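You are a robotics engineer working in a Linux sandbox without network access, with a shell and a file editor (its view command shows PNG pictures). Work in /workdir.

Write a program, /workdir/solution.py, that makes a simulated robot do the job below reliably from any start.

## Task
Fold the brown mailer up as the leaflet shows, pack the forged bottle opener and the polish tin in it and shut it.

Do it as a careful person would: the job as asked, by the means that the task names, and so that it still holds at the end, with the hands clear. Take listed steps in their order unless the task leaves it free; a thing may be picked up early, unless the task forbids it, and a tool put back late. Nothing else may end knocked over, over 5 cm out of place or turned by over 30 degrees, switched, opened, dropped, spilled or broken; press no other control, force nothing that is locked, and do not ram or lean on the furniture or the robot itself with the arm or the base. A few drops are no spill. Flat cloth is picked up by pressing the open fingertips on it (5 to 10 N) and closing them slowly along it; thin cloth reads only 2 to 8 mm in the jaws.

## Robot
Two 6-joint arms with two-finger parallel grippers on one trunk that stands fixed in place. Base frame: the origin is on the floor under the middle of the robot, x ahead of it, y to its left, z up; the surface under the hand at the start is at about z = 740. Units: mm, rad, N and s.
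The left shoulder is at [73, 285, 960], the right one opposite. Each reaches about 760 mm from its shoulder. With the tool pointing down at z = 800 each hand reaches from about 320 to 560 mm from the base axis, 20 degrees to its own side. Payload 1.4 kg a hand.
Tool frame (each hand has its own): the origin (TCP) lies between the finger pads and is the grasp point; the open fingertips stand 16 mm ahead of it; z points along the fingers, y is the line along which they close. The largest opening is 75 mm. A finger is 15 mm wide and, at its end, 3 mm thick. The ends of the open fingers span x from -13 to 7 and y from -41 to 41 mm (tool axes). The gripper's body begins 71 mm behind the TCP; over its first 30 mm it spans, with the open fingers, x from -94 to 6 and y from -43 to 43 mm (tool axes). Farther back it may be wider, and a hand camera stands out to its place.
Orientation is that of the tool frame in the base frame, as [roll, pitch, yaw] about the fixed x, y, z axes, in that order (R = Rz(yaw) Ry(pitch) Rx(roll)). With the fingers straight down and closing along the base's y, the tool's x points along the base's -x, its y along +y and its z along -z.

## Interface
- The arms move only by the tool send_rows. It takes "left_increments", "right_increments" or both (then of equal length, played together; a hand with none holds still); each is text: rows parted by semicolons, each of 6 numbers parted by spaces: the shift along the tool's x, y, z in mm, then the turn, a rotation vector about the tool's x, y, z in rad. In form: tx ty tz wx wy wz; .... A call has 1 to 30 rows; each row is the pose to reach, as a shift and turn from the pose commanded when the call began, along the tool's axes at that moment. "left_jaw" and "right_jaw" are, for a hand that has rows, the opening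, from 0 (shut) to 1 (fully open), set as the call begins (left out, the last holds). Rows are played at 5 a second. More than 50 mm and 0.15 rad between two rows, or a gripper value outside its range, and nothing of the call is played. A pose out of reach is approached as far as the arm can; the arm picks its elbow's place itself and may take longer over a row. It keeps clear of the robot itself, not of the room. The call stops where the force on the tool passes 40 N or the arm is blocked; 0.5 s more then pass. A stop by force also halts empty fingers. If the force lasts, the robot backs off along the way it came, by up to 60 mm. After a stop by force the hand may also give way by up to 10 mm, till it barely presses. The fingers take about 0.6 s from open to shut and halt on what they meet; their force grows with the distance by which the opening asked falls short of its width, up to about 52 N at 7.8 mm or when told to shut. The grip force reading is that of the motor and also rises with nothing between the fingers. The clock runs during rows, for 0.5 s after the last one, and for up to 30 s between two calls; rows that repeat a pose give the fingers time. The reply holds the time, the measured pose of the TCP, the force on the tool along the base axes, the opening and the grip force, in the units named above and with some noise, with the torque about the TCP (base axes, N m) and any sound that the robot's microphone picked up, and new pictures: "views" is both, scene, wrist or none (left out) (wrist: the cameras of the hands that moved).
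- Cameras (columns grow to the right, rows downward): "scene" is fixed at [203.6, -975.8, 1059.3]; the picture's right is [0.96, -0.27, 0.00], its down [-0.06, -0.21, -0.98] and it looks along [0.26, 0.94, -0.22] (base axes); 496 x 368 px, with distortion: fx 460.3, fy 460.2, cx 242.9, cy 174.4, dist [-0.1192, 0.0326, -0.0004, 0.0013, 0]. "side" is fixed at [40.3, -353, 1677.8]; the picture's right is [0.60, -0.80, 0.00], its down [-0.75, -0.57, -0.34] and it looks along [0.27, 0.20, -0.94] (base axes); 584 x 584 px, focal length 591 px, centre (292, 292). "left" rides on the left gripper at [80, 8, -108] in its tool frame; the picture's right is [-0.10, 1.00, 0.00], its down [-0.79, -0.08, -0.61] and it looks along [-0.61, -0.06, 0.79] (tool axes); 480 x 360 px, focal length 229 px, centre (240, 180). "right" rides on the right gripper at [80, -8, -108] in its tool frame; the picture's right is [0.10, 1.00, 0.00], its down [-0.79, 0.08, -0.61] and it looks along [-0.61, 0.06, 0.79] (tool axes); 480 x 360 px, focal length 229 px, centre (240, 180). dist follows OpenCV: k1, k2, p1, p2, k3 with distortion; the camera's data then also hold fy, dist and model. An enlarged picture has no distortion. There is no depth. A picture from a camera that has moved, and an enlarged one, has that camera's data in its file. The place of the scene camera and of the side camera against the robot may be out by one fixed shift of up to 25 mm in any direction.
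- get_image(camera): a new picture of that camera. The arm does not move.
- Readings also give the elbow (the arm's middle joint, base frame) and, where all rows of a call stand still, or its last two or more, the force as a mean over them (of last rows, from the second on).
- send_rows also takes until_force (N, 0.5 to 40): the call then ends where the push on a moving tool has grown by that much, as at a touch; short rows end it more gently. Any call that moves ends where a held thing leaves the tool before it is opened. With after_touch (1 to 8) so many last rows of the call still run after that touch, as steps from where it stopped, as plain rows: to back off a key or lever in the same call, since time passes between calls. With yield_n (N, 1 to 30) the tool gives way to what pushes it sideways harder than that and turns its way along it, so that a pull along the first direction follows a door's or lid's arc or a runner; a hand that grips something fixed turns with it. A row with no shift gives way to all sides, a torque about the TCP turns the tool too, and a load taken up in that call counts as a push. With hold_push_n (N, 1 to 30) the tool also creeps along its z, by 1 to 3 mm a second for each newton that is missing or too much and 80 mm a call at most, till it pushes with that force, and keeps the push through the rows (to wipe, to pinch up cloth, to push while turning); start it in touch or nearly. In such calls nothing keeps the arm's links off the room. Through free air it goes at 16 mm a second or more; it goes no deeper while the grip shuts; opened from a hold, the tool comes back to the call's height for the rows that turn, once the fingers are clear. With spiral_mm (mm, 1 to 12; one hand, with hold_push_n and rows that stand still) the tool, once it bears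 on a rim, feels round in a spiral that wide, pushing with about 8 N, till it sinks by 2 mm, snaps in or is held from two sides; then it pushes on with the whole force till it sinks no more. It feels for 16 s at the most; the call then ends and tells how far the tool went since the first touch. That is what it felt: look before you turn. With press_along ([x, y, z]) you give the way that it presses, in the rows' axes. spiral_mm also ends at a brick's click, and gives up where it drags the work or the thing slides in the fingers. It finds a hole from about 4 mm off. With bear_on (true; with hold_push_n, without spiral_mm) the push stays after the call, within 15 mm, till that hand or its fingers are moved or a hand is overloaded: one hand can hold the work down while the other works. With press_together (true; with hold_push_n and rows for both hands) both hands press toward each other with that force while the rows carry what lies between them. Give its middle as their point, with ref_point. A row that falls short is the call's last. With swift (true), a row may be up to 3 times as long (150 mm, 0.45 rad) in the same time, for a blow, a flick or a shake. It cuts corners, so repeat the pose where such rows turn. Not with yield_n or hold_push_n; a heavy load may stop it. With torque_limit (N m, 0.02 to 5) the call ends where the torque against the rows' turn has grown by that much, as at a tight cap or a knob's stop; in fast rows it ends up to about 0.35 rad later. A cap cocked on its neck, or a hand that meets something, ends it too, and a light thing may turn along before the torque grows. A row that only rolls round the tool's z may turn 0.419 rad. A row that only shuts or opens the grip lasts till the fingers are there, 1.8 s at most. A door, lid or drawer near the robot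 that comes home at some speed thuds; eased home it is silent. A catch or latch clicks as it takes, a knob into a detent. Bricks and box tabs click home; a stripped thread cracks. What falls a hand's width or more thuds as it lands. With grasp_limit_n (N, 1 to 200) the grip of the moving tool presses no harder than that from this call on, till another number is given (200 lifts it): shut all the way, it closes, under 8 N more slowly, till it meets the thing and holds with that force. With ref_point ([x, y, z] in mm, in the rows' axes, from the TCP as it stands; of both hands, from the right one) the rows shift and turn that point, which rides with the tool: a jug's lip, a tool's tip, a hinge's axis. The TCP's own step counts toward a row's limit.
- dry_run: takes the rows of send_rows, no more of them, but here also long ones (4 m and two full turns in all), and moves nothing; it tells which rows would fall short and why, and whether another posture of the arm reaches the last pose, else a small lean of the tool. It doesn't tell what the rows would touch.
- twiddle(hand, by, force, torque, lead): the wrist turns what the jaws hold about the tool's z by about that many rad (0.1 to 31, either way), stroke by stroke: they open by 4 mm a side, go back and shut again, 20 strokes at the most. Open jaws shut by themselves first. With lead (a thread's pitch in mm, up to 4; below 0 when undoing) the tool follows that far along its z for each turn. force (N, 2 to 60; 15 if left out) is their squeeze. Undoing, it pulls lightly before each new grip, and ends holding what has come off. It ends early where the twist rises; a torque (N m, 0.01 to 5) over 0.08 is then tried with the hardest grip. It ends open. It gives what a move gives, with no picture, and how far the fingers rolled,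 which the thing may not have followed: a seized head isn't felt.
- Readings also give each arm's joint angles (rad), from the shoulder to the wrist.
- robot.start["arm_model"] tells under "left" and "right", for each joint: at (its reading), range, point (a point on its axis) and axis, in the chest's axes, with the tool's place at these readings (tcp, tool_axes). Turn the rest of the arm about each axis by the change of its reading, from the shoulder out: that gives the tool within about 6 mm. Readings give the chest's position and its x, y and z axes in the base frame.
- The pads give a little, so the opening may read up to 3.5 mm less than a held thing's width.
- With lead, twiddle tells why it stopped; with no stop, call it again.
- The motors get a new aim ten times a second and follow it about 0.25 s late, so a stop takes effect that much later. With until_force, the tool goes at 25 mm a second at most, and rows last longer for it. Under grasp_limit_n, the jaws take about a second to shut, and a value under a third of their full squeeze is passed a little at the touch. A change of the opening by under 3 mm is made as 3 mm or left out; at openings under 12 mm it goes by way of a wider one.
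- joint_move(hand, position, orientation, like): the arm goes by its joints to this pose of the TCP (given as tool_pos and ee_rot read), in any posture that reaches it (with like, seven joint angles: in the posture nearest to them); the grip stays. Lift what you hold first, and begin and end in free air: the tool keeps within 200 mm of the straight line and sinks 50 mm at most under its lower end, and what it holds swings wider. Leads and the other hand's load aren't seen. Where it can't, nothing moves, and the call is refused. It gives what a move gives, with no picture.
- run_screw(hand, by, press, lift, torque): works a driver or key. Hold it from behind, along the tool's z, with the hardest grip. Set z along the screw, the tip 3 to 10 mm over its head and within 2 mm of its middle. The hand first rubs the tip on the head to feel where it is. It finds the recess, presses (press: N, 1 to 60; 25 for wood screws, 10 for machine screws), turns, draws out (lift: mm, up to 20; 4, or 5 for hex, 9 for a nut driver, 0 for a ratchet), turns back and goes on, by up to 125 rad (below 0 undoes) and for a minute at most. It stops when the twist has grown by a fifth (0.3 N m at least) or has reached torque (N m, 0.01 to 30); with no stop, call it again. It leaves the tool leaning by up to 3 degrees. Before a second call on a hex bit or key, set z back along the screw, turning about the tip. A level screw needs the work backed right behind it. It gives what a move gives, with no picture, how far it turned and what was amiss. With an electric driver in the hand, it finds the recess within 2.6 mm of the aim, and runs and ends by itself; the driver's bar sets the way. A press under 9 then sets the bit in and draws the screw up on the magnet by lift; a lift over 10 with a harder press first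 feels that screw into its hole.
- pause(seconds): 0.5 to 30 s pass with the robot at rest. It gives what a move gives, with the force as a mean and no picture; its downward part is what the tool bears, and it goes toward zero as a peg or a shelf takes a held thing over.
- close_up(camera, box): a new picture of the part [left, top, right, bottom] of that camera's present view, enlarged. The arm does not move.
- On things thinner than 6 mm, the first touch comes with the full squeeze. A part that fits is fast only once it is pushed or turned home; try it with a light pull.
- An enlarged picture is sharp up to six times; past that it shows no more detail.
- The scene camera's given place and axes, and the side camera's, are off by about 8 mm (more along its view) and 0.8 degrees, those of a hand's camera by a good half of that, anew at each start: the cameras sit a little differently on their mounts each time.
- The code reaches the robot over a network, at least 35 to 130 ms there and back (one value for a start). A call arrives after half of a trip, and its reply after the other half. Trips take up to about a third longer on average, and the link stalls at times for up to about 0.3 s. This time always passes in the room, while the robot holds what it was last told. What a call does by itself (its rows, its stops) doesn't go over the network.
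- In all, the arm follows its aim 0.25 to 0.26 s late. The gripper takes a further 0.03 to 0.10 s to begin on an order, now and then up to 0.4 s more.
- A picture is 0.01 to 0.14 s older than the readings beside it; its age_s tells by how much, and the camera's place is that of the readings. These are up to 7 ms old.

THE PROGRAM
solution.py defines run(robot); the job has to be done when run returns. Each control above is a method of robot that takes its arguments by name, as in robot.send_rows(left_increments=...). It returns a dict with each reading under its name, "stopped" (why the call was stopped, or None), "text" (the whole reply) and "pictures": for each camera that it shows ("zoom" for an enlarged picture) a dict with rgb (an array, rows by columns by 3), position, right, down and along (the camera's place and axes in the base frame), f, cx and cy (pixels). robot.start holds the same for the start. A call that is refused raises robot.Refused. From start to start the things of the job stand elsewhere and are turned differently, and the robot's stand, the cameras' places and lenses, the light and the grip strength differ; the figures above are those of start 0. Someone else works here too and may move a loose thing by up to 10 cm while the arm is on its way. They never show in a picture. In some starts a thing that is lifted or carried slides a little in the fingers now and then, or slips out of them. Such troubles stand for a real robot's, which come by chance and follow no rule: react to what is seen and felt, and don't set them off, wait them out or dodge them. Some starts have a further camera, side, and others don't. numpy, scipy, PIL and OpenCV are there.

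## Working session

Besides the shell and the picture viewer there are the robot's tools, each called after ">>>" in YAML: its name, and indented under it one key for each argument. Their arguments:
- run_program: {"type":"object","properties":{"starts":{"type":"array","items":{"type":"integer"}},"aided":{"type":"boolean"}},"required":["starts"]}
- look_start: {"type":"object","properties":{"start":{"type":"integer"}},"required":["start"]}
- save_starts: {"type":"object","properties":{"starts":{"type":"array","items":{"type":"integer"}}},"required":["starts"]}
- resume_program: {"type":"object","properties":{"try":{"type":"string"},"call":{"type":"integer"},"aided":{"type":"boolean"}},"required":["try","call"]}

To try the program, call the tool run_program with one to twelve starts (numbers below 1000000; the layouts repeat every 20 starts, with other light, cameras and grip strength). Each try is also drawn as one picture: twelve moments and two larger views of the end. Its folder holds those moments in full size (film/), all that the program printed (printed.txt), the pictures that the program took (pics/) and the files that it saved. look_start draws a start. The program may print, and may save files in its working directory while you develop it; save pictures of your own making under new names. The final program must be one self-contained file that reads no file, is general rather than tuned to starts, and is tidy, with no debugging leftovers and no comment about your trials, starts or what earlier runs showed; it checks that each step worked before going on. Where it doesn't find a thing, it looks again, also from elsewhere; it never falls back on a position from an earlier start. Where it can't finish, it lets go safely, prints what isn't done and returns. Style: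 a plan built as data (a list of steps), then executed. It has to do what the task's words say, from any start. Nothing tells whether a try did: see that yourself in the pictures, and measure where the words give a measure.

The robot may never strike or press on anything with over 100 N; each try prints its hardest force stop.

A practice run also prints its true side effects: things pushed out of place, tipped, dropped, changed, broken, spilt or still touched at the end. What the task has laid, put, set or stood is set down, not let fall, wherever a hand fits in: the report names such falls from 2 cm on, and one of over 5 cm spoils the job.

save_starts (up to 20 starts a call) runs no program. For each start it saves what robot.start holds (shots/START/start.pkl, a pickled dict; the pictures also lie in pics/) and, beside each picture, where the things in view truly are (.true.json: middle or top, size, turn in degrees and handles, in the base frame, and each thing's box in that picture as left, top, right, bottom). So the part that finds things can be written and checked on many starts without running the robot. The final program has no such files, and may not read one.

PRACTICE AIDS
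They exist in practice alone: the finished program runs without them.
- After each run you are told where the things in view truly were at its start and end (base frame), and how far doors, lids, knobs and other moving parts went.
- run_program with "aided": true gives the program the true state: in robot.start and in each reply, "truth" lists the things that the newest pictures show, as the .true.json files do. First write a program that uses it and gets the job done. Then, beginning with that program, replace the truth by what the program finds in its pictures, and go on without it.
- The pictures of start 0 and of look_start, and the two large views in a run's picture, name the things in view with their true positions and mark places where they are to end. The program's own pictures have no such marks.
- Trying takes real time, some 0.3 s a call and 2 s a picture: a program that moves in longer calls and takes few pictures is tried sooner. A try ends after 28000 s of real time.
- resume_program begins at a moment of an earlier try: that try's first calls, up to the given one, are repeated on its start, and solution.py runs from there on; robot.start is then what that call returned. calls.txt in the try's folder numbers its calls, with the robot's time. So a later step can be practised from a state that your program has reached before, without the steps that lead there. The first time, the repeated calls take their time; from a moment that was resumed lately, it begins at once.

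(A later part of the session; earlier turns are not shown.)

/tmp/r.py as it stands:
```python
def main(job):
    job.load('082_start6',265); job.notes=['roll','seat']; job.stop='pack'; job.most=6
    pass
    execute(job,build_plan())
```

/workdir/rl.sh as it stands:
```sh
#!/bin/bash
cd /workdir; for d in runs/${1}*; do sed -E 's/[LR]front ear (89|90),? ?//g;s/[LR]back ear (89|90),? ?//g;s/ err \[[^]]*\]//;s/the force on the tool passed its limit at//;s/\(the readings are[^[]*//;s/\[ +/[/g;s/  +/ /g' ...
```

```bash
cd /workdir && ./rl.sh 085 's/, R(inner 30|rim 13|front ear 95)//g; s/ \[3[0-9]+, -?[0-9]+, 741\] -[0-9]+ 0//;s/Linner 9[0-9], Louter (89|90), Lrim 8[0-9], R/R/'
```

```text
 up r[87 33 33][0 -1 -5]2 | back 87, front 83, Lfront ear 95, Rback ear 91
 held r[84 35 35][-3 2 -13]2 | back 90, front 83, Lfront ear 95, Rback ear 93
 80 l[-85 -5 80][2 3 -1]0 r[85 34 34][-2 1 -11]2 | back 90, front 83, Lfront ear 95, Linner 25, Louter 84, Lrim 32, Rback ear 93
 over l[-85 -5 45][1 0 -4]44 r[85 34 34][-3 1 -12]2 | back 90, front 83, Lfront ear 95, Linner 40, Louter 90, Lrim 81, Rback ear 93
 45 l[-80 -5 29][2 -1 -5]35 r[84 35 34][-2 1 -12]2 | back 90, front 84, Lfront ear 94, Linner 52, Louter 90, Lrim 88, Rback ear 93
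 65 l[-90 -6 27][-1 -2 3]20 r[84 35 34][-2 1 -12]2 [378, -17, 742] -91 0 | back 90, front 84, Lback ear 91, Lfront ear 92, Linner 72, Louter 90, Lrim 89, Rback ear 93
 pinched l[-94 -8 27][-1 -2 2]8 r[85 35 34][-2 0 -11]2 [378, -18, 742] -91 0 | back 89, front 83, Linner 104, Louter 90, Lrim 76, Rback ear 94
 eased l[-93 -4 29][-2 -2 -5]9 r[85 35 35][-2 0 -11]2 | back 89, front 83, Linner 104, Louter 90, Lrim 77, Rback ear 94
 ~~ 289 heard: click, click
 down l[-93 -2 25][0 3 -17]9 r[86 35 34][-2 0 -10]2 | back 89, front 88, Linner 100, Louter 90, Lrim 81, Rback ear 94
OK roll_first_side #0 n=297 t=677 0.81 [378. -13. -92.] Rinner 24/30
 seated l[-91 -2 58][-1 1 -25]0 | back 90, front 88, Linner 86, Louter 90, Lrim 94
OK seat l #0 n=306 t=693 0.79 [379. -13. -92.] Lrim 84/93 Linner 96/86 Rinner 24/30
 80 l[-25 -13 7][2 1 -25]0 r[85 -4 79][-3 2 0]0 | back 89, front 88, Linner 86, Louter 90, Lrim 93, Rinner 40, Router 84, Rrim 20
 over l[-25 -13 7][2 2 -27]0 r[84 -4 46][-1 -1 -4]44 | back 90, front 88, Linner 86, Louter 90, Lrim 93, Rinner 67, Router 90, Rrim 54
 45 l[-25 -12 7][3 2 -27]0 r[79 -5 28][-2 0 -4]35 | back 90, front 88, Linner 86, Louter 90, Lrim 93, Rback ear 91, Rfront ear 93, Rinner 77, Router 90, Rrim 65
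 65 l[-25 -12 7][1 2 -26]0 r[88 -6 26][2 -2 3]20 | back 90, front 88, Linner 86, Louter 90, Lrim 93, Rback ear 91, Rfront ear 93, Rinner 93, Router 90, Rrim 68
 pinched l[-25 -12 7][2 2 -26]0 r[94 -6 26][1 -3 2]8 | back 90, front 88, Linner 86, Louter 90, Lrim 93, Rinner 112, Router 90, Rrim 68
 eased l[-25 -12 7][2 2 -26]0 r[93 -3 27][3 -3 -6]8 | back 90, front 88, Linner 86, Louter 90, Lrim 93, Rinner 113, Router 90, Rrim 67
 down l[-25 -12 7][2 2 -26]0 r[93 -1 28][-1 4 -28]8 | back 90, front 88, Linner 86, Louter 90, Lrim 93, Rinner 113, Router 90, Rrim 67
 45 l[-25 -12 7][1 2 -26]0 r[80 -8 24][-3 2 0]35 | back 90, front 88, Linner 86, Louter 90, Lrim 93, Rinner 94, Router 90, Rrim 50
 65 l[-25 -12 7][2 3 -26]0 r[88 -7 25][-1 0 4]20 | back 90, front 88, Linner 86, Louter 90, Lrim 93, Rinner 106, Router 90, Rrim 56
 pinched l[-25 -12 7][2 2 -26]0 r[94 -8 26][-3 2 2]8 | back 90, front 88, Linner 86, Louter 90, Lrim 93, Rinner 120, Router 90, Rrim 59
 eased l[-25 -12 7][2 2 -26]0 r[93 -6 25][0 0 -3]9 | back 90, front 88, Linner 86, Louter 90, Lrim 93, Rinner 119, Router 90, Rrim 60
 down l[-25 -12 7][2 2 -26]0 r[94 -9 16][0 1 -6]9 | back 90, front 88, Linner 86, Louter 90, Lrim 93, Rinner 118, Router 90, Rrim 61
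 45 l[-25 -12 7][2 3 -26]0 r[80 -8 24][0 -2 0]35 | back 90, front 88, Linner 86, Louter 90, Lrim 93, Rinner 96, Router 90, Rrim 49
 65 l[-25 -12 7][2 2 -27]0 r[89 -9 25][0 -2 3]20 | back 90, front 88, Linner 86, Louter 90, Lrim 93, Rinner 109, Router 90, Rrim 54
 pinched l[-25 -12 7][2 2 -26]0 r[95 -9 25][1 -3 7]8 | back 90, front 88, Linner 86, Louter 90, Lrim 93, Rinner 121, Router 90, Rrim 58
 eased l[-25 -12 7][2 2 -26]0 r[94 -5 26][2 -2 -2]9 | back 90, front 88, Linner 86, Louter 90, Lrim 93, Rinner 120, Router 90, Rrim 60
 down l[-25 -11 7][1 2 -26]0 r[93 -3 23][-1 4 -16]9 | back 90, front 88, Linner 86, Louter 90, Lrim 93, Rinner 119, Router 90, Rrim 61
NOT roll_second_side #0 n=356 t=758 0.70 [380. -13. -92.] Lrim 84/93 Linner 96/86 Router 57/52 Rrim 51/37 Rinner 62/71
 over l[-26 -14 6][2 1 -27]0 r[76 -7 44][-4 3 -1]44 | back 89, front 88, Linner 86, Louter 90, Lrim 93, Rinner 79, Router 90, Rrim 41
 45 l[-26 -14 6][3 2 -26]0 r[80 -7 28][-1 1 -2]35 | back 89, front 88, Linner 86, Louter 90, Lrim 93, Rinner 94, Router 90, Rrim 48
 65 l[-27 -14 5][2 2 -26]0 r[88 -7 27][1 -2 2]21 | back 89, front 88, Linner 86, Louter 90, Lrim 93, Rinner 107, Router 90, Rrim 53
 pinched l[-27 -14 5][2 2 -26]0 r[94 -6 28][-2 2 2]8 | back 89, front 88, Linner 86, Louter 90, Lrim 93, Rinner 122, Router 90, Rrim 57
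 eased l[-26 -14 6][2 2 -26]0 r[93 -4 27][0 1 -3]8 | back 89, front 88, Linner 86, Louter 90, Lrim 93, Rinner 120, Router 90, Rrim 59
 down l[-27 -14 6][2 2 -26]0 r[93 -3 28][-3 6 -26]8 | back 89, front 88, Linner 86, Louter 90, Lrim 93, Rinner 120, Router 90, Rrim 60
 45 l[-27 -14 6][1 2 -25]0 r[80 -7 26][-2 -1 0]35 | back 89, front 88, Linner 87, Louter 90, Lrim 93, Rinner 96, Router 90, Rrim 47
 65 l[-27 -14 6][1 2 -26]0 r[88 -6 26][1 -2 3]20 | back 89, front 88, Linner 87, Louter 90, Lrim 93, Rback ear 91, Rfront ear 91, Rinner 110, Router 90, Rrim 52
 pinched l[-26 -14 6][2 2 -26]0 r[94 -7 26][2 -3 7]8 | back 89, front 88, Linner 87, Louter 90, Lrim 93, Rinner 122, Router 90, Rrim 58
 eased l[-26 -14 6][2 2 -26]0 r[93 -4 26][1 0 0]9 | back 89, front 88, Linner 87, Louter 90, Lrim 93, Rinner 120, Router 90, Rrim 59
 down l[-27 -14 6][2 2 -26]0 r[93 -4 20][-1 1 -7]9 | back 89, front 88, Linner 87, Louter 90, Lrim 93, Rinner 118, Router 90, Rrim 62
 45 l[-26 -14 6][2 4 -27]0 r[80 -7 24][-3 2 1]35 | back 89, front 88, Linner 87, Louter 90, Lrim 93, Rinner 97, Router 90, Rrim 48
 65 l[-26 -14 6][2 2 -25]0 r[89 -8 25][1 -1 3]19 | back 89, front 88, Linner 87, Louter 90, Lrim 93, Rinner 110, Router 90, Rrim 53
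 pinched l[-26 -14 6][2 2 -26]0 r[95 -8 24][0 0 4]8 | back 89, front 88, Linner 87, Louter 90, Lrim 93, Rinner 122, Router 90, Rrim 58
 eased l[-26 -14 6][2 2 -26]0 r[94 -4 26][2 -2 -1]9 | back 89, front 88, Linner 87, Louter 90, Lrim 93, Rinner 120, Router 90, Rrim 59
 down l[-26 -13 6][2 2 -26]0 r[93 -2 24][-1 3 -16]9 | back 89, front 88, Linner 87, Louter 90, Lrim 93, Rinner 119, Router 90, Rrim 61
NOT roll_second_side #1 n=405 t=825 0.68 [381. -16. -93.] Lrim 84/93 Linner 96/87 Router 58/52 Rrim 45/37 Rinner 69/72
 over l[-25 -12 8][1 2 -24]0 r[75 -6 43][-3 1 0]44 | back 89, front 88, Linner 87, Louter 90, Lrim 93, Rinner 80, Router 89, Rrim 41
 45 l[-25 -12 8][1 2 -25]0 r[78 -5 29][-1 0 -3]35 | back 89, front 88, Linner 87, Louter 90, Lrim 93, Rback ear 91, Rfront ear 92, Rinner 94, Router 90, Rrim 48
 65 l[-25 -12 8][2 2 -25]0 r[87 -5 28][0 -1 2]20 | back 89, front 88, Linner 87, Louter 90, Lrim 93, Rback ear 91, Rfront ear 92, Rinner 109, Router 89, Rrim 53
 pinched l[-25 -12 8][2 2 -26]0 r[93 -7 27][0 0 3]8 | back 89, front 88, Linner 87, Louter 90, Lrim 93, Rinner 122, Router 91, Rrim 57
 eased l[-25 -12 8][2 2 -25]0 r[92 -3 28][2 0 -5]8 | back 89, front 88, Linner 87, Louter 90, Lrim 93, Rinner 120, Router 90, Rrim 59
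 down l[-25 -12 8][1 2 -26]0 r[92 -2 28][-2 7 -27]8 | back 89, front 88, Linner 87, Louter 90, Lrim 93, Rinner 120, Router 90, Rrim 60
 45 l[-25 -12 8][2 2 -25]0 r[78 -6 26][-4 0 0]35 | back 89, front 88, Linner 87, Louter 90, Lrim 93, Rinner 97, Router 90, Rrim 47
 65 l[-25 -12 8][1 3 -25]0 r[87 -7 26][-1 0 2]20 | back 89, front 88, Linner 87, Louter 90, Lrim 93, Rback ear 91, Rfront ear 91, Rinner 109, Router 89, Rrim 52
 pinched l[-25 -12 8][2 2 -26]0 r[93 -8 26][0 -1 5]8 | back 89, front 88, Linner 87, Louter 90, Lrim 93, Rinner 122, Router 90, Rrim 58
 eased l[-25 -12 8][2 2 -25]0 r[93 -4 27][1 -1 -3]9 | back 89, front 88, Linner 87, Louter 90, Lrim 93, Rinner 120, Router 90, Rrim 59
 down l[-25 -12 8][2 2 -26]0 r[92 -4 19][1 1 -4]9 | back 89, front 88, Linner 87, Louter 90, Lrim 93, Rinner 118, Router 90, Rrim 61
 45 l[-25 -12 8][1 3 -26]0 r[80 -8 24][-1 -2 0]33 | back 89, front 88, Linner 87, Louter 90, Lrim 93, Rinner 99, Router 90, Rrim 48
 65 l[-25 -12 8][1 2 -26]0 r[87 -7 26][1 -2 3]21 | back 89, front 88, Linner 87, Louter 90, Lrim 93, Rinner 110, Router 89, Rrim 52
 pinched l[-25 -12 8][2 2 -26]0 r[93 -7 27][1 -2 2]8 | back 89, front 88, Linner 87, Louter 90, Lrim 93, Rinner 122, Router 91, Rrim 57
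 eased l[-25 -12 8][1 2 -25]0 r[93 -4 28][3 -1 -8]8 | back 89, front 88, Linner 87, Louter 90, Lrim 93, Rinner 122, Router 90, Rrim 57
 down l[-25 -11 8][1 2 -25]0 r[92 -3 27][-1 5 -28]8 | back 89, front 88, Linner 87, Louter 90, Lrim 93, Rinner 121, Router 90, Rrim 58
NOT roll_second_side #2 n=453 t=891 0.70 [382. -15. -92.] Lrim 84/93 Linner 96/87 Router 52/52 Rrim 31/37 Rinner 78/73
 over l[-26 -12 8][2 1 -25]0 r[76 -6 43][-4 3 -2]44 | back 89, front 89, Linner 87, Louter 90, Lrim 93, Rinner 80, Router 89, Rrim 40
 45 l[-26 -12 8][2 1 -26]0 r[80 -6 26][-3 1 -2]35 | back 89, front 89, Linner 87, Louter 90, Lrim 93, Rback ear 91, Rfront ear 91, Rinner 95, Router 90, Rrim 48
 65 l[-26 -12 8][2 2 -26]0 r[88 -6 27][-1 0 3]20 | back 89, front 89, Linner 87, Louter 90, Lrim 93, Rback ear 91, Rfront ear 91, Rinner 110, Router 90, Rrim 52
 pinched l[-26 -12 8][1 2 -26]0 r[94 -7 26][1 -1 3]8 | back 89, front 89, Linner 87, Louter 90, Lrim 93, Rinner 122, Router 90, Rrim 57
 eased l[-26 -11 8][1 2 -26]0 r[93 -4 28][0 0 -4]8 | back 89, front 89, Linner 87, Louter 90, Lrim 93, Rinner 121, Router 90, Rrim 58
 down l[-26 -11 8][1 2 -25]0 r[92 -1 29][-1 5 -28]8 | back 89, front 89, Linner 87, Louter 90, Lrim 93, Rinner 120, Router 90, Rrim 60
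 45 l[-26 -11 8][2 2 -26]0 r[79 -7 26][-4 0 0]35 | back 89, front 89, Linner 87, Louter 90, Lrim 92, Rinner 97, Router 90, Rrim 47
 65 l[-26 -11 8][2 3 -26]0 r[88 -7 26][1 -2 3]20 | back 89, front 89, Linner 87, Louter 90, Lrim 92, Rinner 110, Router 90, Rrim 52
 pinched l[-26 -11 8][2 2 -26]0 r[95 -7 26][-1 1 2]8 | back 89, front 89, Linner 87, Louter 90, Lrim 92, Rinner 122, Router 90, Rrim 58
 eased l[-26 -11 8][1 2 -26]0 r[93 -6 26][0 0 -3]8 | back 89, front 89, Linner 87, Louter 90, Lrim 92, Rinner 120, Router 90, Rrim 59
 down l[-26 -11 8][2 2 -25]0 r[93 -7 18][-1 2 -12]8 | back 89, front 89, Linner 87, Louter 90, Lrim 92, Rinner 120, Router 90, Rrim 60
 45 l[-26 -11 8][2 2 -26]0 r[81 -8 25][-6 2 0]33 | back 89, front 89, Linner 87, Louter 90, Lrim 92, Rinner 99, Router 90, Rrim 48
 65 l[-26 -11 8][2 2 -26]0 r[88 -8 25][0 -1 4]21 | back 89, front 89, Linner 87, Louter 90, Lrim 92, Rfront ear 91, Rinner 110, Router 90, Rrim 51
 pinched l[-26 -11 8][2 2 -26]0 r[94 -8 25][2 -3 4]8 | back 89, front 89, Linner 87, Louter 90, Lrim 92, Rinner 122, Router 91, Rrim 57
 eased l[-26 -11 8][1 2 -25]0 r[93 -5 27][1 0 -1]8 | back 89, front 89, Linner 87, Louter 90, Lrim 92, Rinner 122, Router 90, Rrim 57
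 down l[-25 -12 7][1 2 -26]0 r[93 -4 27][-2 8 -27]8 | back 89, front 89, Linner 87, Louter 90, Lrim 92, Rinner 121, Router 90, Rrim 58
NOT roll_second_side #3 n=500 t=949 0.70 [382. -16. -92.] Lrim 84/92 Linner 96/87 Router 51/52 Rrim 28/37 Rinner 81/73
FAILED could not roll the right wall in
real 355 s | back 89, front 89, Linner 87, Louter 90, Lrim 92, Rinner 73, Router 52, Rrim 37
```

```bash
cd /workdir && ls && wc -l src/* && cat mk.sh res.sh all.sh rl.sh && cat dev/all.py
```

```text
all.sh
dev
last.sh
lg.py
mk.sh
old
pics
res.sh
rl.sh
runs
sheet.py
shots
solution.py
src
start0
w
  175 src/a_geo.py
  101 src/b_blank.py
  185 src/c_vision.py
  165 src/c_wtrack.py
  246 src/d_rig.py
   71 src/e_goals.py
  153 src/g_job.py
   73 src/h_asurvey.py
  188 src/h_awares.py
  484 src/h_steps.py
   77 src/h_xplan.py
 1918 total
#!/bin/bash
cd /workdir; cat src/[a-h]_*.py dev/h.py "$@" > solution.py; python3 -c "import ast;ast.parse(open('solution.py').read())"
#!/bin/bash
# res.sh RUN N NOTES STOP [extra python in main]
cd /workdir; cat > /tmp/r.py <<EOF
def main(job):
    job.load('$1',$2); job.notes=$3; job.stop=$4; job.most=${5:-99}
    ${6:-pass}
    execute(job,build_plan())
EOF
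./mk.sh /tmp/r.py
#!/bin/bash
# brief digest of every try of a run
cd /workdir; for d in runs/${1}*; do echo "== $d"; grep -v "^   " $d/say.txt | grep -Ev "^OK .*#0 |heard: click" | sed -E 's/[LR]front ear (89|90), //g;s/[LR]back ear (89|90),? ?//g;s/[LR]outer (89|90), //g;s/[LR]inner 9[0-9], //g;s/[LR]rim (8[0-9]|9[0-3]),? ?//g;s/ err \[[^]]*\]//;s/hand out of reach, approached as far as the arm can//g;s/the force on the tool passed its limit at//;s/\(the readings are[^[]*//;s/ t=[0-9]+//;s/\. +/ /g;s/  +/ /g' | grep -v '^ !!' | awk '{k=$1$2$3; if($1=="NOT"&&k==last&&n++>1)next; if($1=="TROUBLE"){t=$2$3$5$6$7; if(t==lt&&m++>0)next; if(t!=lt)m=0; lt=t} if($1=="NOT"){if(k!=last)n=0;last=k} print}' | cut -c1-${2:-170}; tail -3 $d/printed.txt; done
#!/bin/bash
cd /workdir; for d in runs/${1}*; do sed -E 's/[LR]front ear (89|90),? ?//g;s/[LR]back ear (89|90),? ?//g;s/ err \[[^]]*\]//;s/the force on the tool passed its limit at//;s/\(the readings are[^[]*//;s/\[ +/[/g;s/  +/ /g' $d/say.txt | sed -E "${2:-s/x/x/}" | cut -c1-220; tail -3 $d/printed.txt; done
def main(job):
    job.notes=['shut']
    execute(job,build_plan())
```

```bash
cd /workdir && cat src/h_steps.py
```

```text
# ---------------------------------------------------------------- the steps

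DRAG_SPOTS = [(u * s, v) for s in (-1, 1) for u, v in ((183, 0), (122, 0), (120, -78), (120, 78), (104, 175), (55, 240), (55, -80))]
EAR_HOLD = Hold(lean(30, -20, -30), 10, 25, 22)
MIDDLE = np.array([0, 70.0, 0])


def drag_pose(hand, box, spot, middle, height):
    """Shut fingers on a spot of the blank; their lean suits the arm when the blank lies at middle."""
    place = apply(middle, (*spot, 0))
    toward = np.degrees(np.arctan2(300 * SIDE[hand] - place[1], 60 - place[0]))
    tilt = np.interp(np.hypot(place[0] - 60, place[1] - 300 * SIDE[hand]), (380, 600), (0, 40))
    R = middle[:3, :3].T @ slant(tilt, toward, toward - 50 * SIDE[hand])
    return box @ tip(R, (*spot, CARD + height))[0]


def plan_stroke(job, path):
    """The two spots, far apart, by which the hands can drag the blank along this path."""
    middle, usable, frames = path[len(path) // 2], {}, panel_frames(job.angles)
    flat = [spot for spot in DRAG_SPOTS
            if any(inside(PANELS[name][3], *spot) and frames[name][2, 2] > cosd(12) for name in PANELS)]
    for hand, arm in job.arms.items():
        def fits(spot):
            places = [apply(box, (*spot, 0)) for box in path]
            return all(p[0] > job.front + 15 and p[1] * SIDE[hand] > -60 for p in places) and all(
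                arm.joints_for(drag_pose(hand, box, spot, middle, h)) is not None
                for box in (path[0], middle, path[-1]) for h in (-20, 60))
        usable[hand] = [spot for spot in flat if fits(spot)]

    def apart(pair):
        return min((box[:2, :2] @ np.subtract(*pair))[1] for box in path)
    pair = max(((a, b) for a in usable['left'] for b in usable['right']), key=apart, default=None)
    return dict(zip(HANDS, pair)) if pair and apart(pair) > 150 else None


def way_home(job):
    """The shift of the blank's middle and the turn that bring the mailer to its working place."""
    start, end = (place_of(T @ shift(*MIDDLE)) for T in (job.box, job.home))
    return np.r_[end[:2] - start[:2], wrap(end[2] - start[2])]


def is_home(job):
    leeway = (10, 20, 4.5) if len(job.calibration.places) < 2 else (14, 30, 6) if job.home is not job.tray else (20, 30, 7)
    return np.all(np.abs(way_home(job)) < leeway)


def bring_home(job):
    if job.angles['front'] < 60:
        return drag_blank(job)
    wall = min(job.angles['front'], 90)
    job.fly('left', backed(front_grip(wall), 60), 40)
    job.move('left', front_grip(wall), step=15)
    job.move('left', front_grip(wall), jaw=0, rest=6)
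    job.check_pinch('left')
    job.slide('left', job.home, [front_grip(wall)] * 10, rest=2)
    job.move('left', front_grip(wall), jaw=30, rest=4)
    job.move('left', backed(front_grip(wall), 70), rest=0)


def drag_blank(job):
    """One stroke that brings the blank toward its working place."""
    start, way = place_of(job.box @ shift(*MIDDLE)), way_home(job)
    for most in (50, 30, 15):
        stroke = way * (1, 1, min(1, most / (abs(way[2]) + 1e-9)))
        n = int(max(np.linalg.norm(stroke[:2]) / 15, abs(stroke[2]) / 4)) + 2
        path = [on_table(*(start + stroke * s)) @ shift(*-MIDDLE) for s in np.linspace(0, 1, n + 1)]
        spots = plan_stroke(job, path)
        if spots:
            break
    else:
        raise Failed('the blank lies out of reach')
    rig, middle, newtons = job.rig, path[len(path) // 2], 10
    leads = {hand: np.zeros(3) for hand in HANDS}

    def poses(box, height=0):
        return {h: drag_pose(h, box, spots[h], middle, height) for h in HANDS}

    def sliding(hand, i):
        before, T = poses(path[i - 1])[hand], poses(path[i])[hand]
        return shift(*leads[hand]) @ T, newtons * (0.4 * unit(T[:3, 3] - before[:3, 3]) - UP)

    for hand, T in poses(path[0], 60).items():
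        rig.fly({hand: T}, {hand: 0}, rest=0, grasp_limit_n=200)
    rig.move({h: [T] for h, T in poses(path[0], 8).items()}, rest=0)
    rig.bear(poses(path[0]), 5, newtons)
    for part in [*np.array_split(range(1, n + 1), 1 + n // 4), [n], [n]]:
        rig.move({h: [sliding(h, i) for i in part] for h in HANDS}, rest=1)
        rig.feel(*HANDS)
        say('    lag', *[np.r_[job.arms[h].lag()[:2] - leads[h][:2], job.arms[h].trim, job.arms[h].push()].round() for h in HANDS])
        for hand, arm in job.arms.items():
            leads[hand] = np.clip(arm.lag(), -15, 15) * (1, 1, 0)
    ends = {h: shift(*-arm.lag()) @ arm.tool(arm.aim) for h, arm in job.arms.items()}
    rig.move({h: [(shift(z=-job.arms[h].trim) @ T, -newtons * UP), shift(z=-job.arms[h].trim) @ T, poses(path[-1], 60)[h]]
              for h, T in ends.items()}, rest=0)
    job.box = path[-1]


def lift_side_flap(job, side):
    hold = Hold(lean(46, 20, -60), -130, 35, 22)
    job.press(side, hold)
    job.lift_edge(side, hold, (-SIDE_END, 10), (1, 0), 57, 13, lean(-9, 0, 270))
    job.stand_by(side, rest=0)
    job.unpress(side, hold)
    job.angles.update({side + ' rim': 10, side + ' inner': 12})


def crease_rim(job, side):
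    """Takes the raised inner wall by its faces and bends it up while pulling, which creases the rim's hinge."""
    hold, v, width = Hold(lean(46, 20, -60), -130, 35, 22), 10, 38

    def under(u, w):
        return tip(lean(-45, 0, 270), (u, v, w), NO_PUSH, width, -np.sign(lean(-45, 0, 270)[0, 1]) * width / 2)

    def grip(rim, inner, pull=0):
        along = outward(rim + inner)
        return at(pointing(-along, np.array([0, -1, 0])), side_flap(0, rim, inner, 30, v), pull * along)

    job.press(side, hold)
    job.fly(side, under(-225, 60), width)
    job.move(side, under(-222, 12), under(-217, 4.5), step=12, rest=2)
    job.move(side, under(-200, 4.5), grip(6, 39), step=5)
    job.move(side, grip(6, 39), jaw=0, rest=8, grasp_limit_n=25)
    job.note('pinched')
    job.check_pinch(side)
    job.move(side, grip(8, 39, 10), grip(28, 37, 10), grip(48, 37, 10), turn=4, rest=3)
    job.note('bent')
    job.move(side, grip(30, 26))
    job.move(side, grip(26, 22), jaw=25, rest=6, grasp_limit_n=200)
    job.move(side, backed(grip(26, 22), 45), moved(backed(grip(26, 22), 45), (0, 0, 40)), rest=0)
    job.stand_by(side, rest=0)
    job.unpress(side, hold)
    job.angles.update({side + ' rim': 20, side + ' inner': 22})
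    job.done.add(side + ' rim')


def lift_back_ear(job, side):
    hold = EAR_HOLD
    job.press(side, hold)
    job.lift_edge(side, hold, (-147.3, 77), (1, 0), 52, 8, lean(-9, 0, 270))
    job.stand_by(side, rest=0)
    job.unpress(side, hold)
    job.angles[side + ' back ear'] = 22


def crease_back_ear(job, side):
    """Pushes the raised ear far over, so that it springs back to about upright."""
    hold, now = EAR_HOLD, job.angles[side + ' back ear']

    def finger(deg, r=42, off=5, push=0):
        place = (-EAR_U, 80, CARD / 2) + r * outward(deg) + off * outward(deg - 90)
        return at(lean(-40, 0, 270), place, push * outward(deg + 90))

    start = tip(lean(-40, 0, 270), (-160, 80, 4.5)) if now < 40 else finger(now - 25)
    job.press(side, hold)
    job.fly(side, moved(start, (0, 0, 70)))
    job.move(side, start, step=15, rest=2)
    if now < 40:
        job.move(side, tip(lean(-40, 0, 270), (-143, 80, 4.5)), step=6, rest=0)
    job.move(side, *[finger(a, push=1.5) for a in np.arange(160, max(now, 30), -13)[::-1]], step=10, rest=2)
    job.note('over')
    job.rig.wait(8)
    job.move(side, *[finger(a, off=8) for a in (140, 120, 100, 80, 60)], moved(finger(60), (0, 0, 60)), rest=0)
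    job.stand_by(side, rest=0)
    job.unpress(side, hold)
    job.angles[side + ' back ear'] = 92


def back_ear(deg, dv, push=NO_PUSH, ahead=0.0, spot=(22, 36)):
    """The pinch on the left back ear when the back wall stands at this angle."""
    return at(lean(0, dv, 270), (-EAR_U, FLOOR_V + ahead, CARD / 2) + rx(deg) @ (0, *spot), push)


def raise_back(job):
    """Both hands take the back ears, stand the back wall up by them and draw the mailer to where there is room."""
    way = np.clip(job.tray[0, 3] - job.box[0, 3], 0, 130)
    first = next((dv for dv in (20, 15, 10, 5)
                  if all(job.reaches(h, moved(back_ear(0, dv), (0, 8, 8))) for h in HANDS)), 0)
    turned = first + 40
    job.fly_both(moved(back_ear(0, 0), (0, 0, 60)), 44)
    job.move_both(moved(back_ear(0, 0), (0, 0, 15)), back_ear(0, first), step=15, rest=2)
    job.move_both(back_ear(0, first), jaw=0, rest=6)
    job.check_pinch(*HANDS)
    job.move_both(*[back_ear(a, first - a, -3 * UP, way * (1 - cosd(a))) for a in range(0, turned + 1, 5)],
                  back_ear(turned, -40, (0, 2, -3), way), step=10, rest=2)
    job.box, job.home = job.box @ shift(y=way), job.tray
    job.move_both(back_ear(turned, -40, (0, -2, -8)), jaw=0, rest=4, grasp_limit_n=10)
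    job.move_both(*[back_ear(a, -40, (0, -2, -8)) for a in range(turned + 5, 91, 5)], rest=2)
    job.move_both(back_ear(90, -40, (0, 0, -8)), jaw=0, rest=3, grasp_limit_n=200)
    job.note('90')
    job.rig.wait(10)
    job.move_both(*[back_ear(a, 50 - a, -3 * UP) for a in range(85, 44, -5)], back_ear(45, 5), rest=2)
    job.note('45')
    job.move_both(back_ear(45, 5), jaw=40, rest=4)
    job.move_both(moved(back_ear(45, -5), (0, -15, 70)), rest=0)
    job.angles['back'] = 50


def take_back_ear(job, dv, spot):
    """The right hand pinches its back ear. Gives the goals by which it turns the back wall from there."""
    now = job.angles['back']

    def turned(deg, push=NO_PUSH):
        return back_ear(deg, dv + now - deg, push, spot=spot)

    job.fly('right', moved(back_ear(now, -15), (0, -15, 70)), 44)
    job.move('right', turned(now), step=15, rest=1)
    job.move('right', turned(now), jaw=0, rest=6)
    job.check_pinch('right')
    return turned


def front_grip(wall, push=NO_PUSH, tipped=0.0, jaws=None):
    """The left hand's pinch on the front wall, when the floor is tipped about its back edge."""
    hinge = (-25, FLOOR_V, CARD / 2) + rx(-tipped) @ (0, -2 * FLOOR_V, 0)
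    return at(rx(90 - (jaws or wall)) @ lean(-27, 0, 180), hinge + rx(-wall) @ (0, -30, 0), push)


def crease_front(job):
    """Tips the floor up to get at the front wall, takes that and turns it far over, so that it springs back upright."""
    now, back = job.angles['front'], job.angles['back']
    tipped, first, over = np.clip(40 - now, 0, 22), max(now, 50), 139 + 3 * job.attempt
    if tipped:
        ear = take_back_ear(job, -24, (22, 36))
        job.move('right', ear(back - tipped, -3 * UP), step=10, turn=4, rest=2)
        job.note('tipped', pt=(0, -20, 20), size=300)
    start = front_grip(now + tipped, tipped=tipped, jaws=first)
    job.fly('left', moved(backed(start, 32), (0, 10, 35)), 54)
    job.move('left', backed(start, 32), start, step=15, rest=2)
    job.note('astride', pt=(0, -20, 20), size=300)
    job.move('left', front_grip(first, tipped=tipped), jaw=0, step=5, rest=6)
    job.note('pinched', pt=(0, -20, 20), size=300)
    if tipped:
        job.move('right', ear(back - tipped), jaw=40, rest=4)
        job.move('right', moved(back_ear(back - tipped, -12), (0, -12, 60)), rest=0)
        job.stand_by('right', rest=0)
    job.check_pinch('left')
    down, near = -5 * UP, on_table(315, 0, -90)
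    job.move('left', front_grip(max(first, 70)), front_grip(max(first, 85), down), step=10, rest=0)
    job.slide('left', near, [front_grip(a, down) for a in np.linspace(max(first, 85), over, 12)], rest=2)
    job.note('over', pt=(0, -20, 20), size=300)
    job.rig.wait(20)
    job.slide('left', job.tray, [front_grip(a, 0.6 * down) for a in np.linspace(over, 88, 12)], rest=0)
    job.move('left', front_grip(88))
    job.note('back', pt=(0, -20, 20), size=300)
    job.move('left', front_grip(88), jaw=30, rest=4)
    job.move('left', backed(front_grip(88), 70), rest=0)
    job.angles['front'] = 86


def crease_front_ear(job, side):
    """Takes the ear from above and turns it far in, so that it springs back to about square."""
    wall, now = job.angles['front'], job.angles[side + ' front ear']
    hold = Hold(lean(30, 0, -60), 125, 0, 15)

    def grip(deg, turn=None):
        ear = panel_frames({'front': min(wall, 92), 'left front ear': deg})['left front ear']
        return at(lean(0, 0, 360 - (deg if turn is None else turn)), apply(ear, (-EAR_U - 36, -FLOOR_V - 32, CARD / 2)))

    start = max(now, 25)
    job.press(side, hold)
    job.fly(side, moved(grip(now + 5, start), (0, 0, 60)), 44)
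    job.move(side, grip(now + 5, start), step=15, rest=1)
    job.move(side, grip(start), jaw=0, rest=6, step=6, grasp_limit_n=15)
    job.note('pinched')
    job.check_pinch(side)
    job.move(side, *[grip(a) for a in np.linspace(start, 160, 20)], rest=2)
    job.note('over')
    job.rig.wait(8)
    job.move(side, *[grip(a) for a in np.linspace(160, 95, 10)])
    job.move(side, grip(95), jaw=25, rest=4, grasp_limit_n=200)
    job.move(side, moved(grip(95), (0, 0, 70)), rest=0)
    job.stand_by(side, rest=0)
    job.unpress(side, hold)
    job.angles[side + ' front ear'] = 93


def wall_finger(place, du=0, width=0, push=(0, 0)):
    """The inner one of two fingers that stand astride the left wall, at this u and w."""
    R = ry(du) @ lean(0, -27, 270)
    return at(R, (place[0], -6, place[-1]), (push[0], 0, push[1]), np.sign(R[0, 1]) * width / 2)


def raise_outer_wall(job, side):
    """Stands the outer wall up and turns its flap over the ears, ending astride both."""
    now, bent = job.angles[side + ' outer'], job.angles[side + ' rim'] + job.angles[side + ' inner']
    bend, width = 25 + max(0, bent - 48) / 2, 44

    def flap(outer, rim, inner, r, off=3.5):
        return side_flap(outer, rim, inner, r, 0, off)

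    def astride(outer, du, newtons):
        place = (-FLOOR_U, 0, CARD / 2) + 40 * outward(outer) + 3 * outward(outer - 90) + width * outward(180 + du)
        return wall_finger(place, du, width, (newtons, 0))

    if now > 35 and bent > 80:
        job.fly(side, backed(astride(min(now, 80) - 10, -45, 0), 70), width)
        job.move(side, astride(min(now, 80) - 10, -45, 0), step=15)
        job.move(side, astride(max(now, 70), -27, 2), astride(88, 0, 2), step=6)
        return
    raising = [wall_finger(flap(outer, bend + 10, bend, r), du, 0, push) for outer, r, du, push in (
        (10, 10, -45, (1, 2)), (25, 12, -45, (1, 2)), (45, 16, -35, (2, 1)), (65, 20, -15, (2, 0)), (80, 24, 0, (2, 0)))
        if outer > min(now, 70) - 5]
    if now < 12:
        start, raising = wall_finger((-212, 14), -45), [wall_finger((-190, 11), -45), wall_finger((-168, 10), -45), *raising]
    else:
        start = wall_finger(flap(max(now - 15, 0), bend, bend, 12, 12), -40)
    job.fly(side, moved(start, (-13, 0, 46)))
    job.move(side, start, step=15, rest=0)
    job.move(side, *raising, step=8)
    job.note('80')
    job.move(side, wall_finger(flap(85, bend + 13, bend, 24), 0, width, (2, -1)), jaw=width, step=8, rest=2)
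    job.move(side, *[wall_finger(flap(89, max(rim, bend + 13), bend + 4, r), 0, width, (1, -down))
                     for rim, r, down in ((55, 24, 2), (75, 25, 2), (90, 28, 3))], step=6)


def roll(job, side):
    """Rolls the inner wall over the ears and pinches it to the outer wall; its tabs drop in as the pinch eases."""
    clicks = job.rig.clicks
    raise_outer_wall(job, side)
    job.note('over')
    for eased in (8, 8.8, 7.5):
        job.move(side, wall_finger((-65, 26), 0, 35, (3, -3)), jaw=35, step=6)
        job.note('45')
        job.move(side, wall_finger((-79, 27), 0, 21, (2, 0)), jaw=21, step=6)
        job.note('65')
        job.move(side, wall_finger((-92, 28), push=(1, 2)), jaw=0, rest=5)
        job.note('pinched')
        if job.arms[side].width < 12:
            job.move(side, wall_finger((-95, 27), push=(0, -4)), jaw=eased, rest=5)
            job.note('eased')
            job.move(side, wall_finger((-95, 19), push=(0, -6)), step=4, rest=3)
            job.note('down')
        if job.rig.clicks > clicks:
            break
        job.move(side, wall_finger((-79, 24), 0, 21), jaw=21, rest=2)
    job.move(side, wall_finger((-95, 24)), jaw=30, rest=4)
    job.move(side, backed(wall_finger((-95, 24)), 60), rest=0)
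    job.stand_by(side, rest=0)
    if job.rig.clicks > clicks:
        lock(job, side)


def lock(job, side):
    """Notes that a side's tabs have clicked into the floor, which fixes these folds."""
    folds = {'front': 90, 'back': 90, side + ' front ear': 90, side + ' back ear': 90,
             side + ' outer': 90, side + ' rim': 84, side + ' inner': 96}
    job.angles.update(folds)
    job.locked |= set(folds)


def seat(job, side):
    """Presses a rolled wall home from above."""
    hold, clicks = Hold(lean(0, -27, 270), -92.5, 0, 20 + 3 * job.attempt, WALL_H + CARD), job.rig.clicks
    job.press(side, hold, side)
    job.rig.wait(1)
    job.note('seated')
    job.move(side, hold.on(newtons=3), hold.over(0), moved(hold.over(0), (-20, -30, 60)), rest=0)
    if job.rig.clicks > clicks:
        lock(job, side)
    job.done.add(side + ' wall')


def roll_first_side(job):
    """The right hand holds the back wall upright by its ear while the left side is rolled."""
    ear, now = take_back_ear(job, min(0, 43 - job.angles['back']), (30, 29)), job.angles['back']

    def holding(deg, newtons):
        """The twist that goes with the push keeps the far side of the mailer on the table."""
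        T, push = ear(deg, -newtons * UP)
        return at(ry(newtons / 3) @ T[:3, :3], apply(T, (0, 0, TIP)), push)

    job.move('right', *[holding(a, 5) for a in np.linspace(now, 88, 9)])
    job.rig.feel('right')
    job.note('up')
    job.move('right', holding(90, 13), rest=2)
    job.angles['back'] = 90
    job.note('held')
    roll(job, 'left')
    job.move('right', ear(90))
    job.move('right', ear(90), jaw=30, rest=4)
    job.move('right', backed(ear(90), 25), moved(backed(ear(90), 25), (0, -10, 60)), rest=0)


def roll_second_side(job):
    hold = Hold(lean(12, -25, 270), 25, -10)
    job.press('right', hold)
    roll(job, 'right')
    job.unpress('right', hold)


# ---------------------------------------------------------------- the lid

def tuck_grip(lid, tuck, push=NO_PUSH, u=5):
    """The right hand's pinch on the tuck flap."""
    frame = panel_frames({'back': 90, 'lid': lid, 'tuck': tuck})['tuck']
    return at(rx(lid + tuck) @ lean(45, 0, 0), apply(frame, (u, TUCK_V + 14, CARD / 2)), push)


def crease_wing(job, side):
    """The other hand holds the lid by its tuck flap; a finger pushes the wing far over."""
    lid = panel_frames({'back': 90})['lid']

    def finger(deg, off=5, push=0.0):
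        place = (-WING_U, 182, CARD / 2) + 36 * outward(deg) + off * outward(deg - 90)
        R = lean(np.interp(deg, (60, 160), (-45, -40)), np.interp(deg, (0, 110), (0, -42)), 180)
        return at(R, apply(lid, place), push * lid[:3, :3] @ outward(deg + 90))

    def holder(against=NO_PUSH):
        return tuck_grip(0, 0, -8 * UP - against * (0, 0.7, 0))

    job.fly(side, backed(tuck_grip(job.angles['lid'], 0), 70), 44, OTHER[side])
    job.move(side, hold=[tuck_grip(job.angles['lid'], 0)], step=15)
    job.move(side, hold=[tuck_grip(0, 0)], jaw=0, rest=6)
    job.check_pinch(OTHER[side])
    job.fly(side, backed(finger(0, 18), 70))
    job.move(side, finger(0, 18), finger(0), hold=[holder()], step=15)
    job.note('ready', pt=(0, 50, 130), size=350)
    way = [finger(a, push=3) for a in np.linspace(0, 150, 15)]
    job.move(side, *way, hold=[holder(push) for _, push in way], step=12, turn=8, rest=2)
    job.note('over', pt=(0, 50, 130), size=350)
    job.rig.wait(8)
    job.move(side, *[finger(a, 8) for a in (130, 110, 90, 65)], backed(finger(65, 12), 60), hold=[holder()], rest=0)
    job.stand_by(side, rest=0)
    job.angles[side + ' wing'] = 92
    last = tuck_grip(0, job.angles['tuck'])
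    job.move(side, hold=[last], jaw=30, rest=4)
    job.move(side, hold=[backed(last, 80)], rest=0)


def lid_clasp(lid, tuck, push=NO_PUSH, width=None):
    """One fingertip on the tuck flap and the other on the lid, astride their fold. Gives the goal and the opening."""
    frames = panel_frames({'back': 90, 'lid': lid, 'tuck': tuck})
    on_tuck, on_lid = apply(frames['tuck'], (-8, TUCK_V + 30, 0)), apply(frames['lid'], (-8, TUCK_V - 25, 0))
    R = rx(max(0, tuck / 2 + lid - 95)) @ lean(-40, 0, 180)
    width = width or (on_lid - on_tuck) @ R[:, 1]
    return at(R, on_tuck - 5 * R[:, 2], push, -width / 2), width


def shut(job):
    """The right hand bends the tuck flap; the left takes it over, clasps the fold and brings the lid down."""
    lid, now = job.angles['lid'], job.angles['tuck']

    def pushed(lid, tuck, newtons):
        return lid_clasp(lid, tuck, newtons * rx(lid + 15) @ -UP, 44)[0]

    def on_lid(lid, newtons=0.0, height=0.0):
        frame = panel_frames({'back': 90, 'lid': lid})['lid']
        return tip(lean(38, 10, -60), apply(frame, (35, TUCK_V - 35, -height)), newtons * frame[:3, 2])

    job.fly('left', backed(tuck_grip(lid, now, u=28), 70), 44, 'right')
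    job.move('left', hold=[tuck_grip(lid, now, u=28)], step=15)
    job.move('left', hold=[tuck_grip(lid, now, u=28)], jaw=0, rest=6)
    job.check_pinch('right')
    job.move('left', hold=[tuck_grip(-a / 12, a, (0, 0, -5), 28) for a in np.linspace(now, 83, 12)], rest=2)
    job.note('90', pt=(0, 30, 130), size=300)
    job.fly('left', moved(pushed(-6, 84, 0), (-40, 0, 45)), 44)
    job.move('left', moved(pushed(-6, 84, 0), (0, 0, 8)), step=15)
    job.move('left', pushed(-6, 84, 0), pushed(-6, 88, 5), step=5, rest=2)
    job.note('landed', pt=(0, 30, 130), size=300)
    job.move('left', hold=[tuck_grip(-6, 82, u=28)], jaw=25, rest=4)
    job.move('left', hold=[backed(tuck_grip(-6, 82, u=28), 80)], rest=0)
    job.note('left', pt=(0, 30, 130), size=300)
    job.stand_by('right', rest=0)
    job.move('left', pushed(-3, 100, 5), pushed(0, 112, 5), step=5, rest=2)
    job.note('112', pt=(0, 30, 130), size=300)
    for lid, bent in ((0, 116), (30, 116), (55, 116), (66, 116), (74, 116)):
        goal, width = lid_clasp(lid, bent, rx(lid) @ (0, -min(2.5, lid / 8), -np.interp(lid, (0, 30), (4, 1.5))))
        job.move('left', goal, jaw=width, step=8, rest=2)
        job.note('%d %d' % (lid, bent), pt=(0, 0, 90), size=300)
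    job.fly('left', backed(on_lid(70, 0, 15), 60), hand='right')
    job.move('left', hold=[on_lid(70, 0, 15), on_lid(74), on_lid(78, 5)], step=8, rest=2)
    job.note('helped', pt=(0, 0, 90), size=300)
    job.move('left', goal[0:1] + (NO_PUSH,), jaw=width + 10, rest=3)
    job.note('opened', pt=(0, 0, 90), size=300)
    job.move('left', backed(goal, 70), step=10, rest=0)
    job.note('out', pt=(0, 0, 90), size=300)
    job.move('left', hold=[on_lid(90, 6), on_lid(90, 14)], step=6, rest=3)
    job.note('home', pt=(0, 0, 90), size=300)
    job.stand_by('left', rest=0)
    job.rig.wait(30)
    job.move('left', hold=[on_lid(90, 2), on_lid(90, 0, 60)], step=10)
    job.angles.update(lid=90, tuck=90)
```

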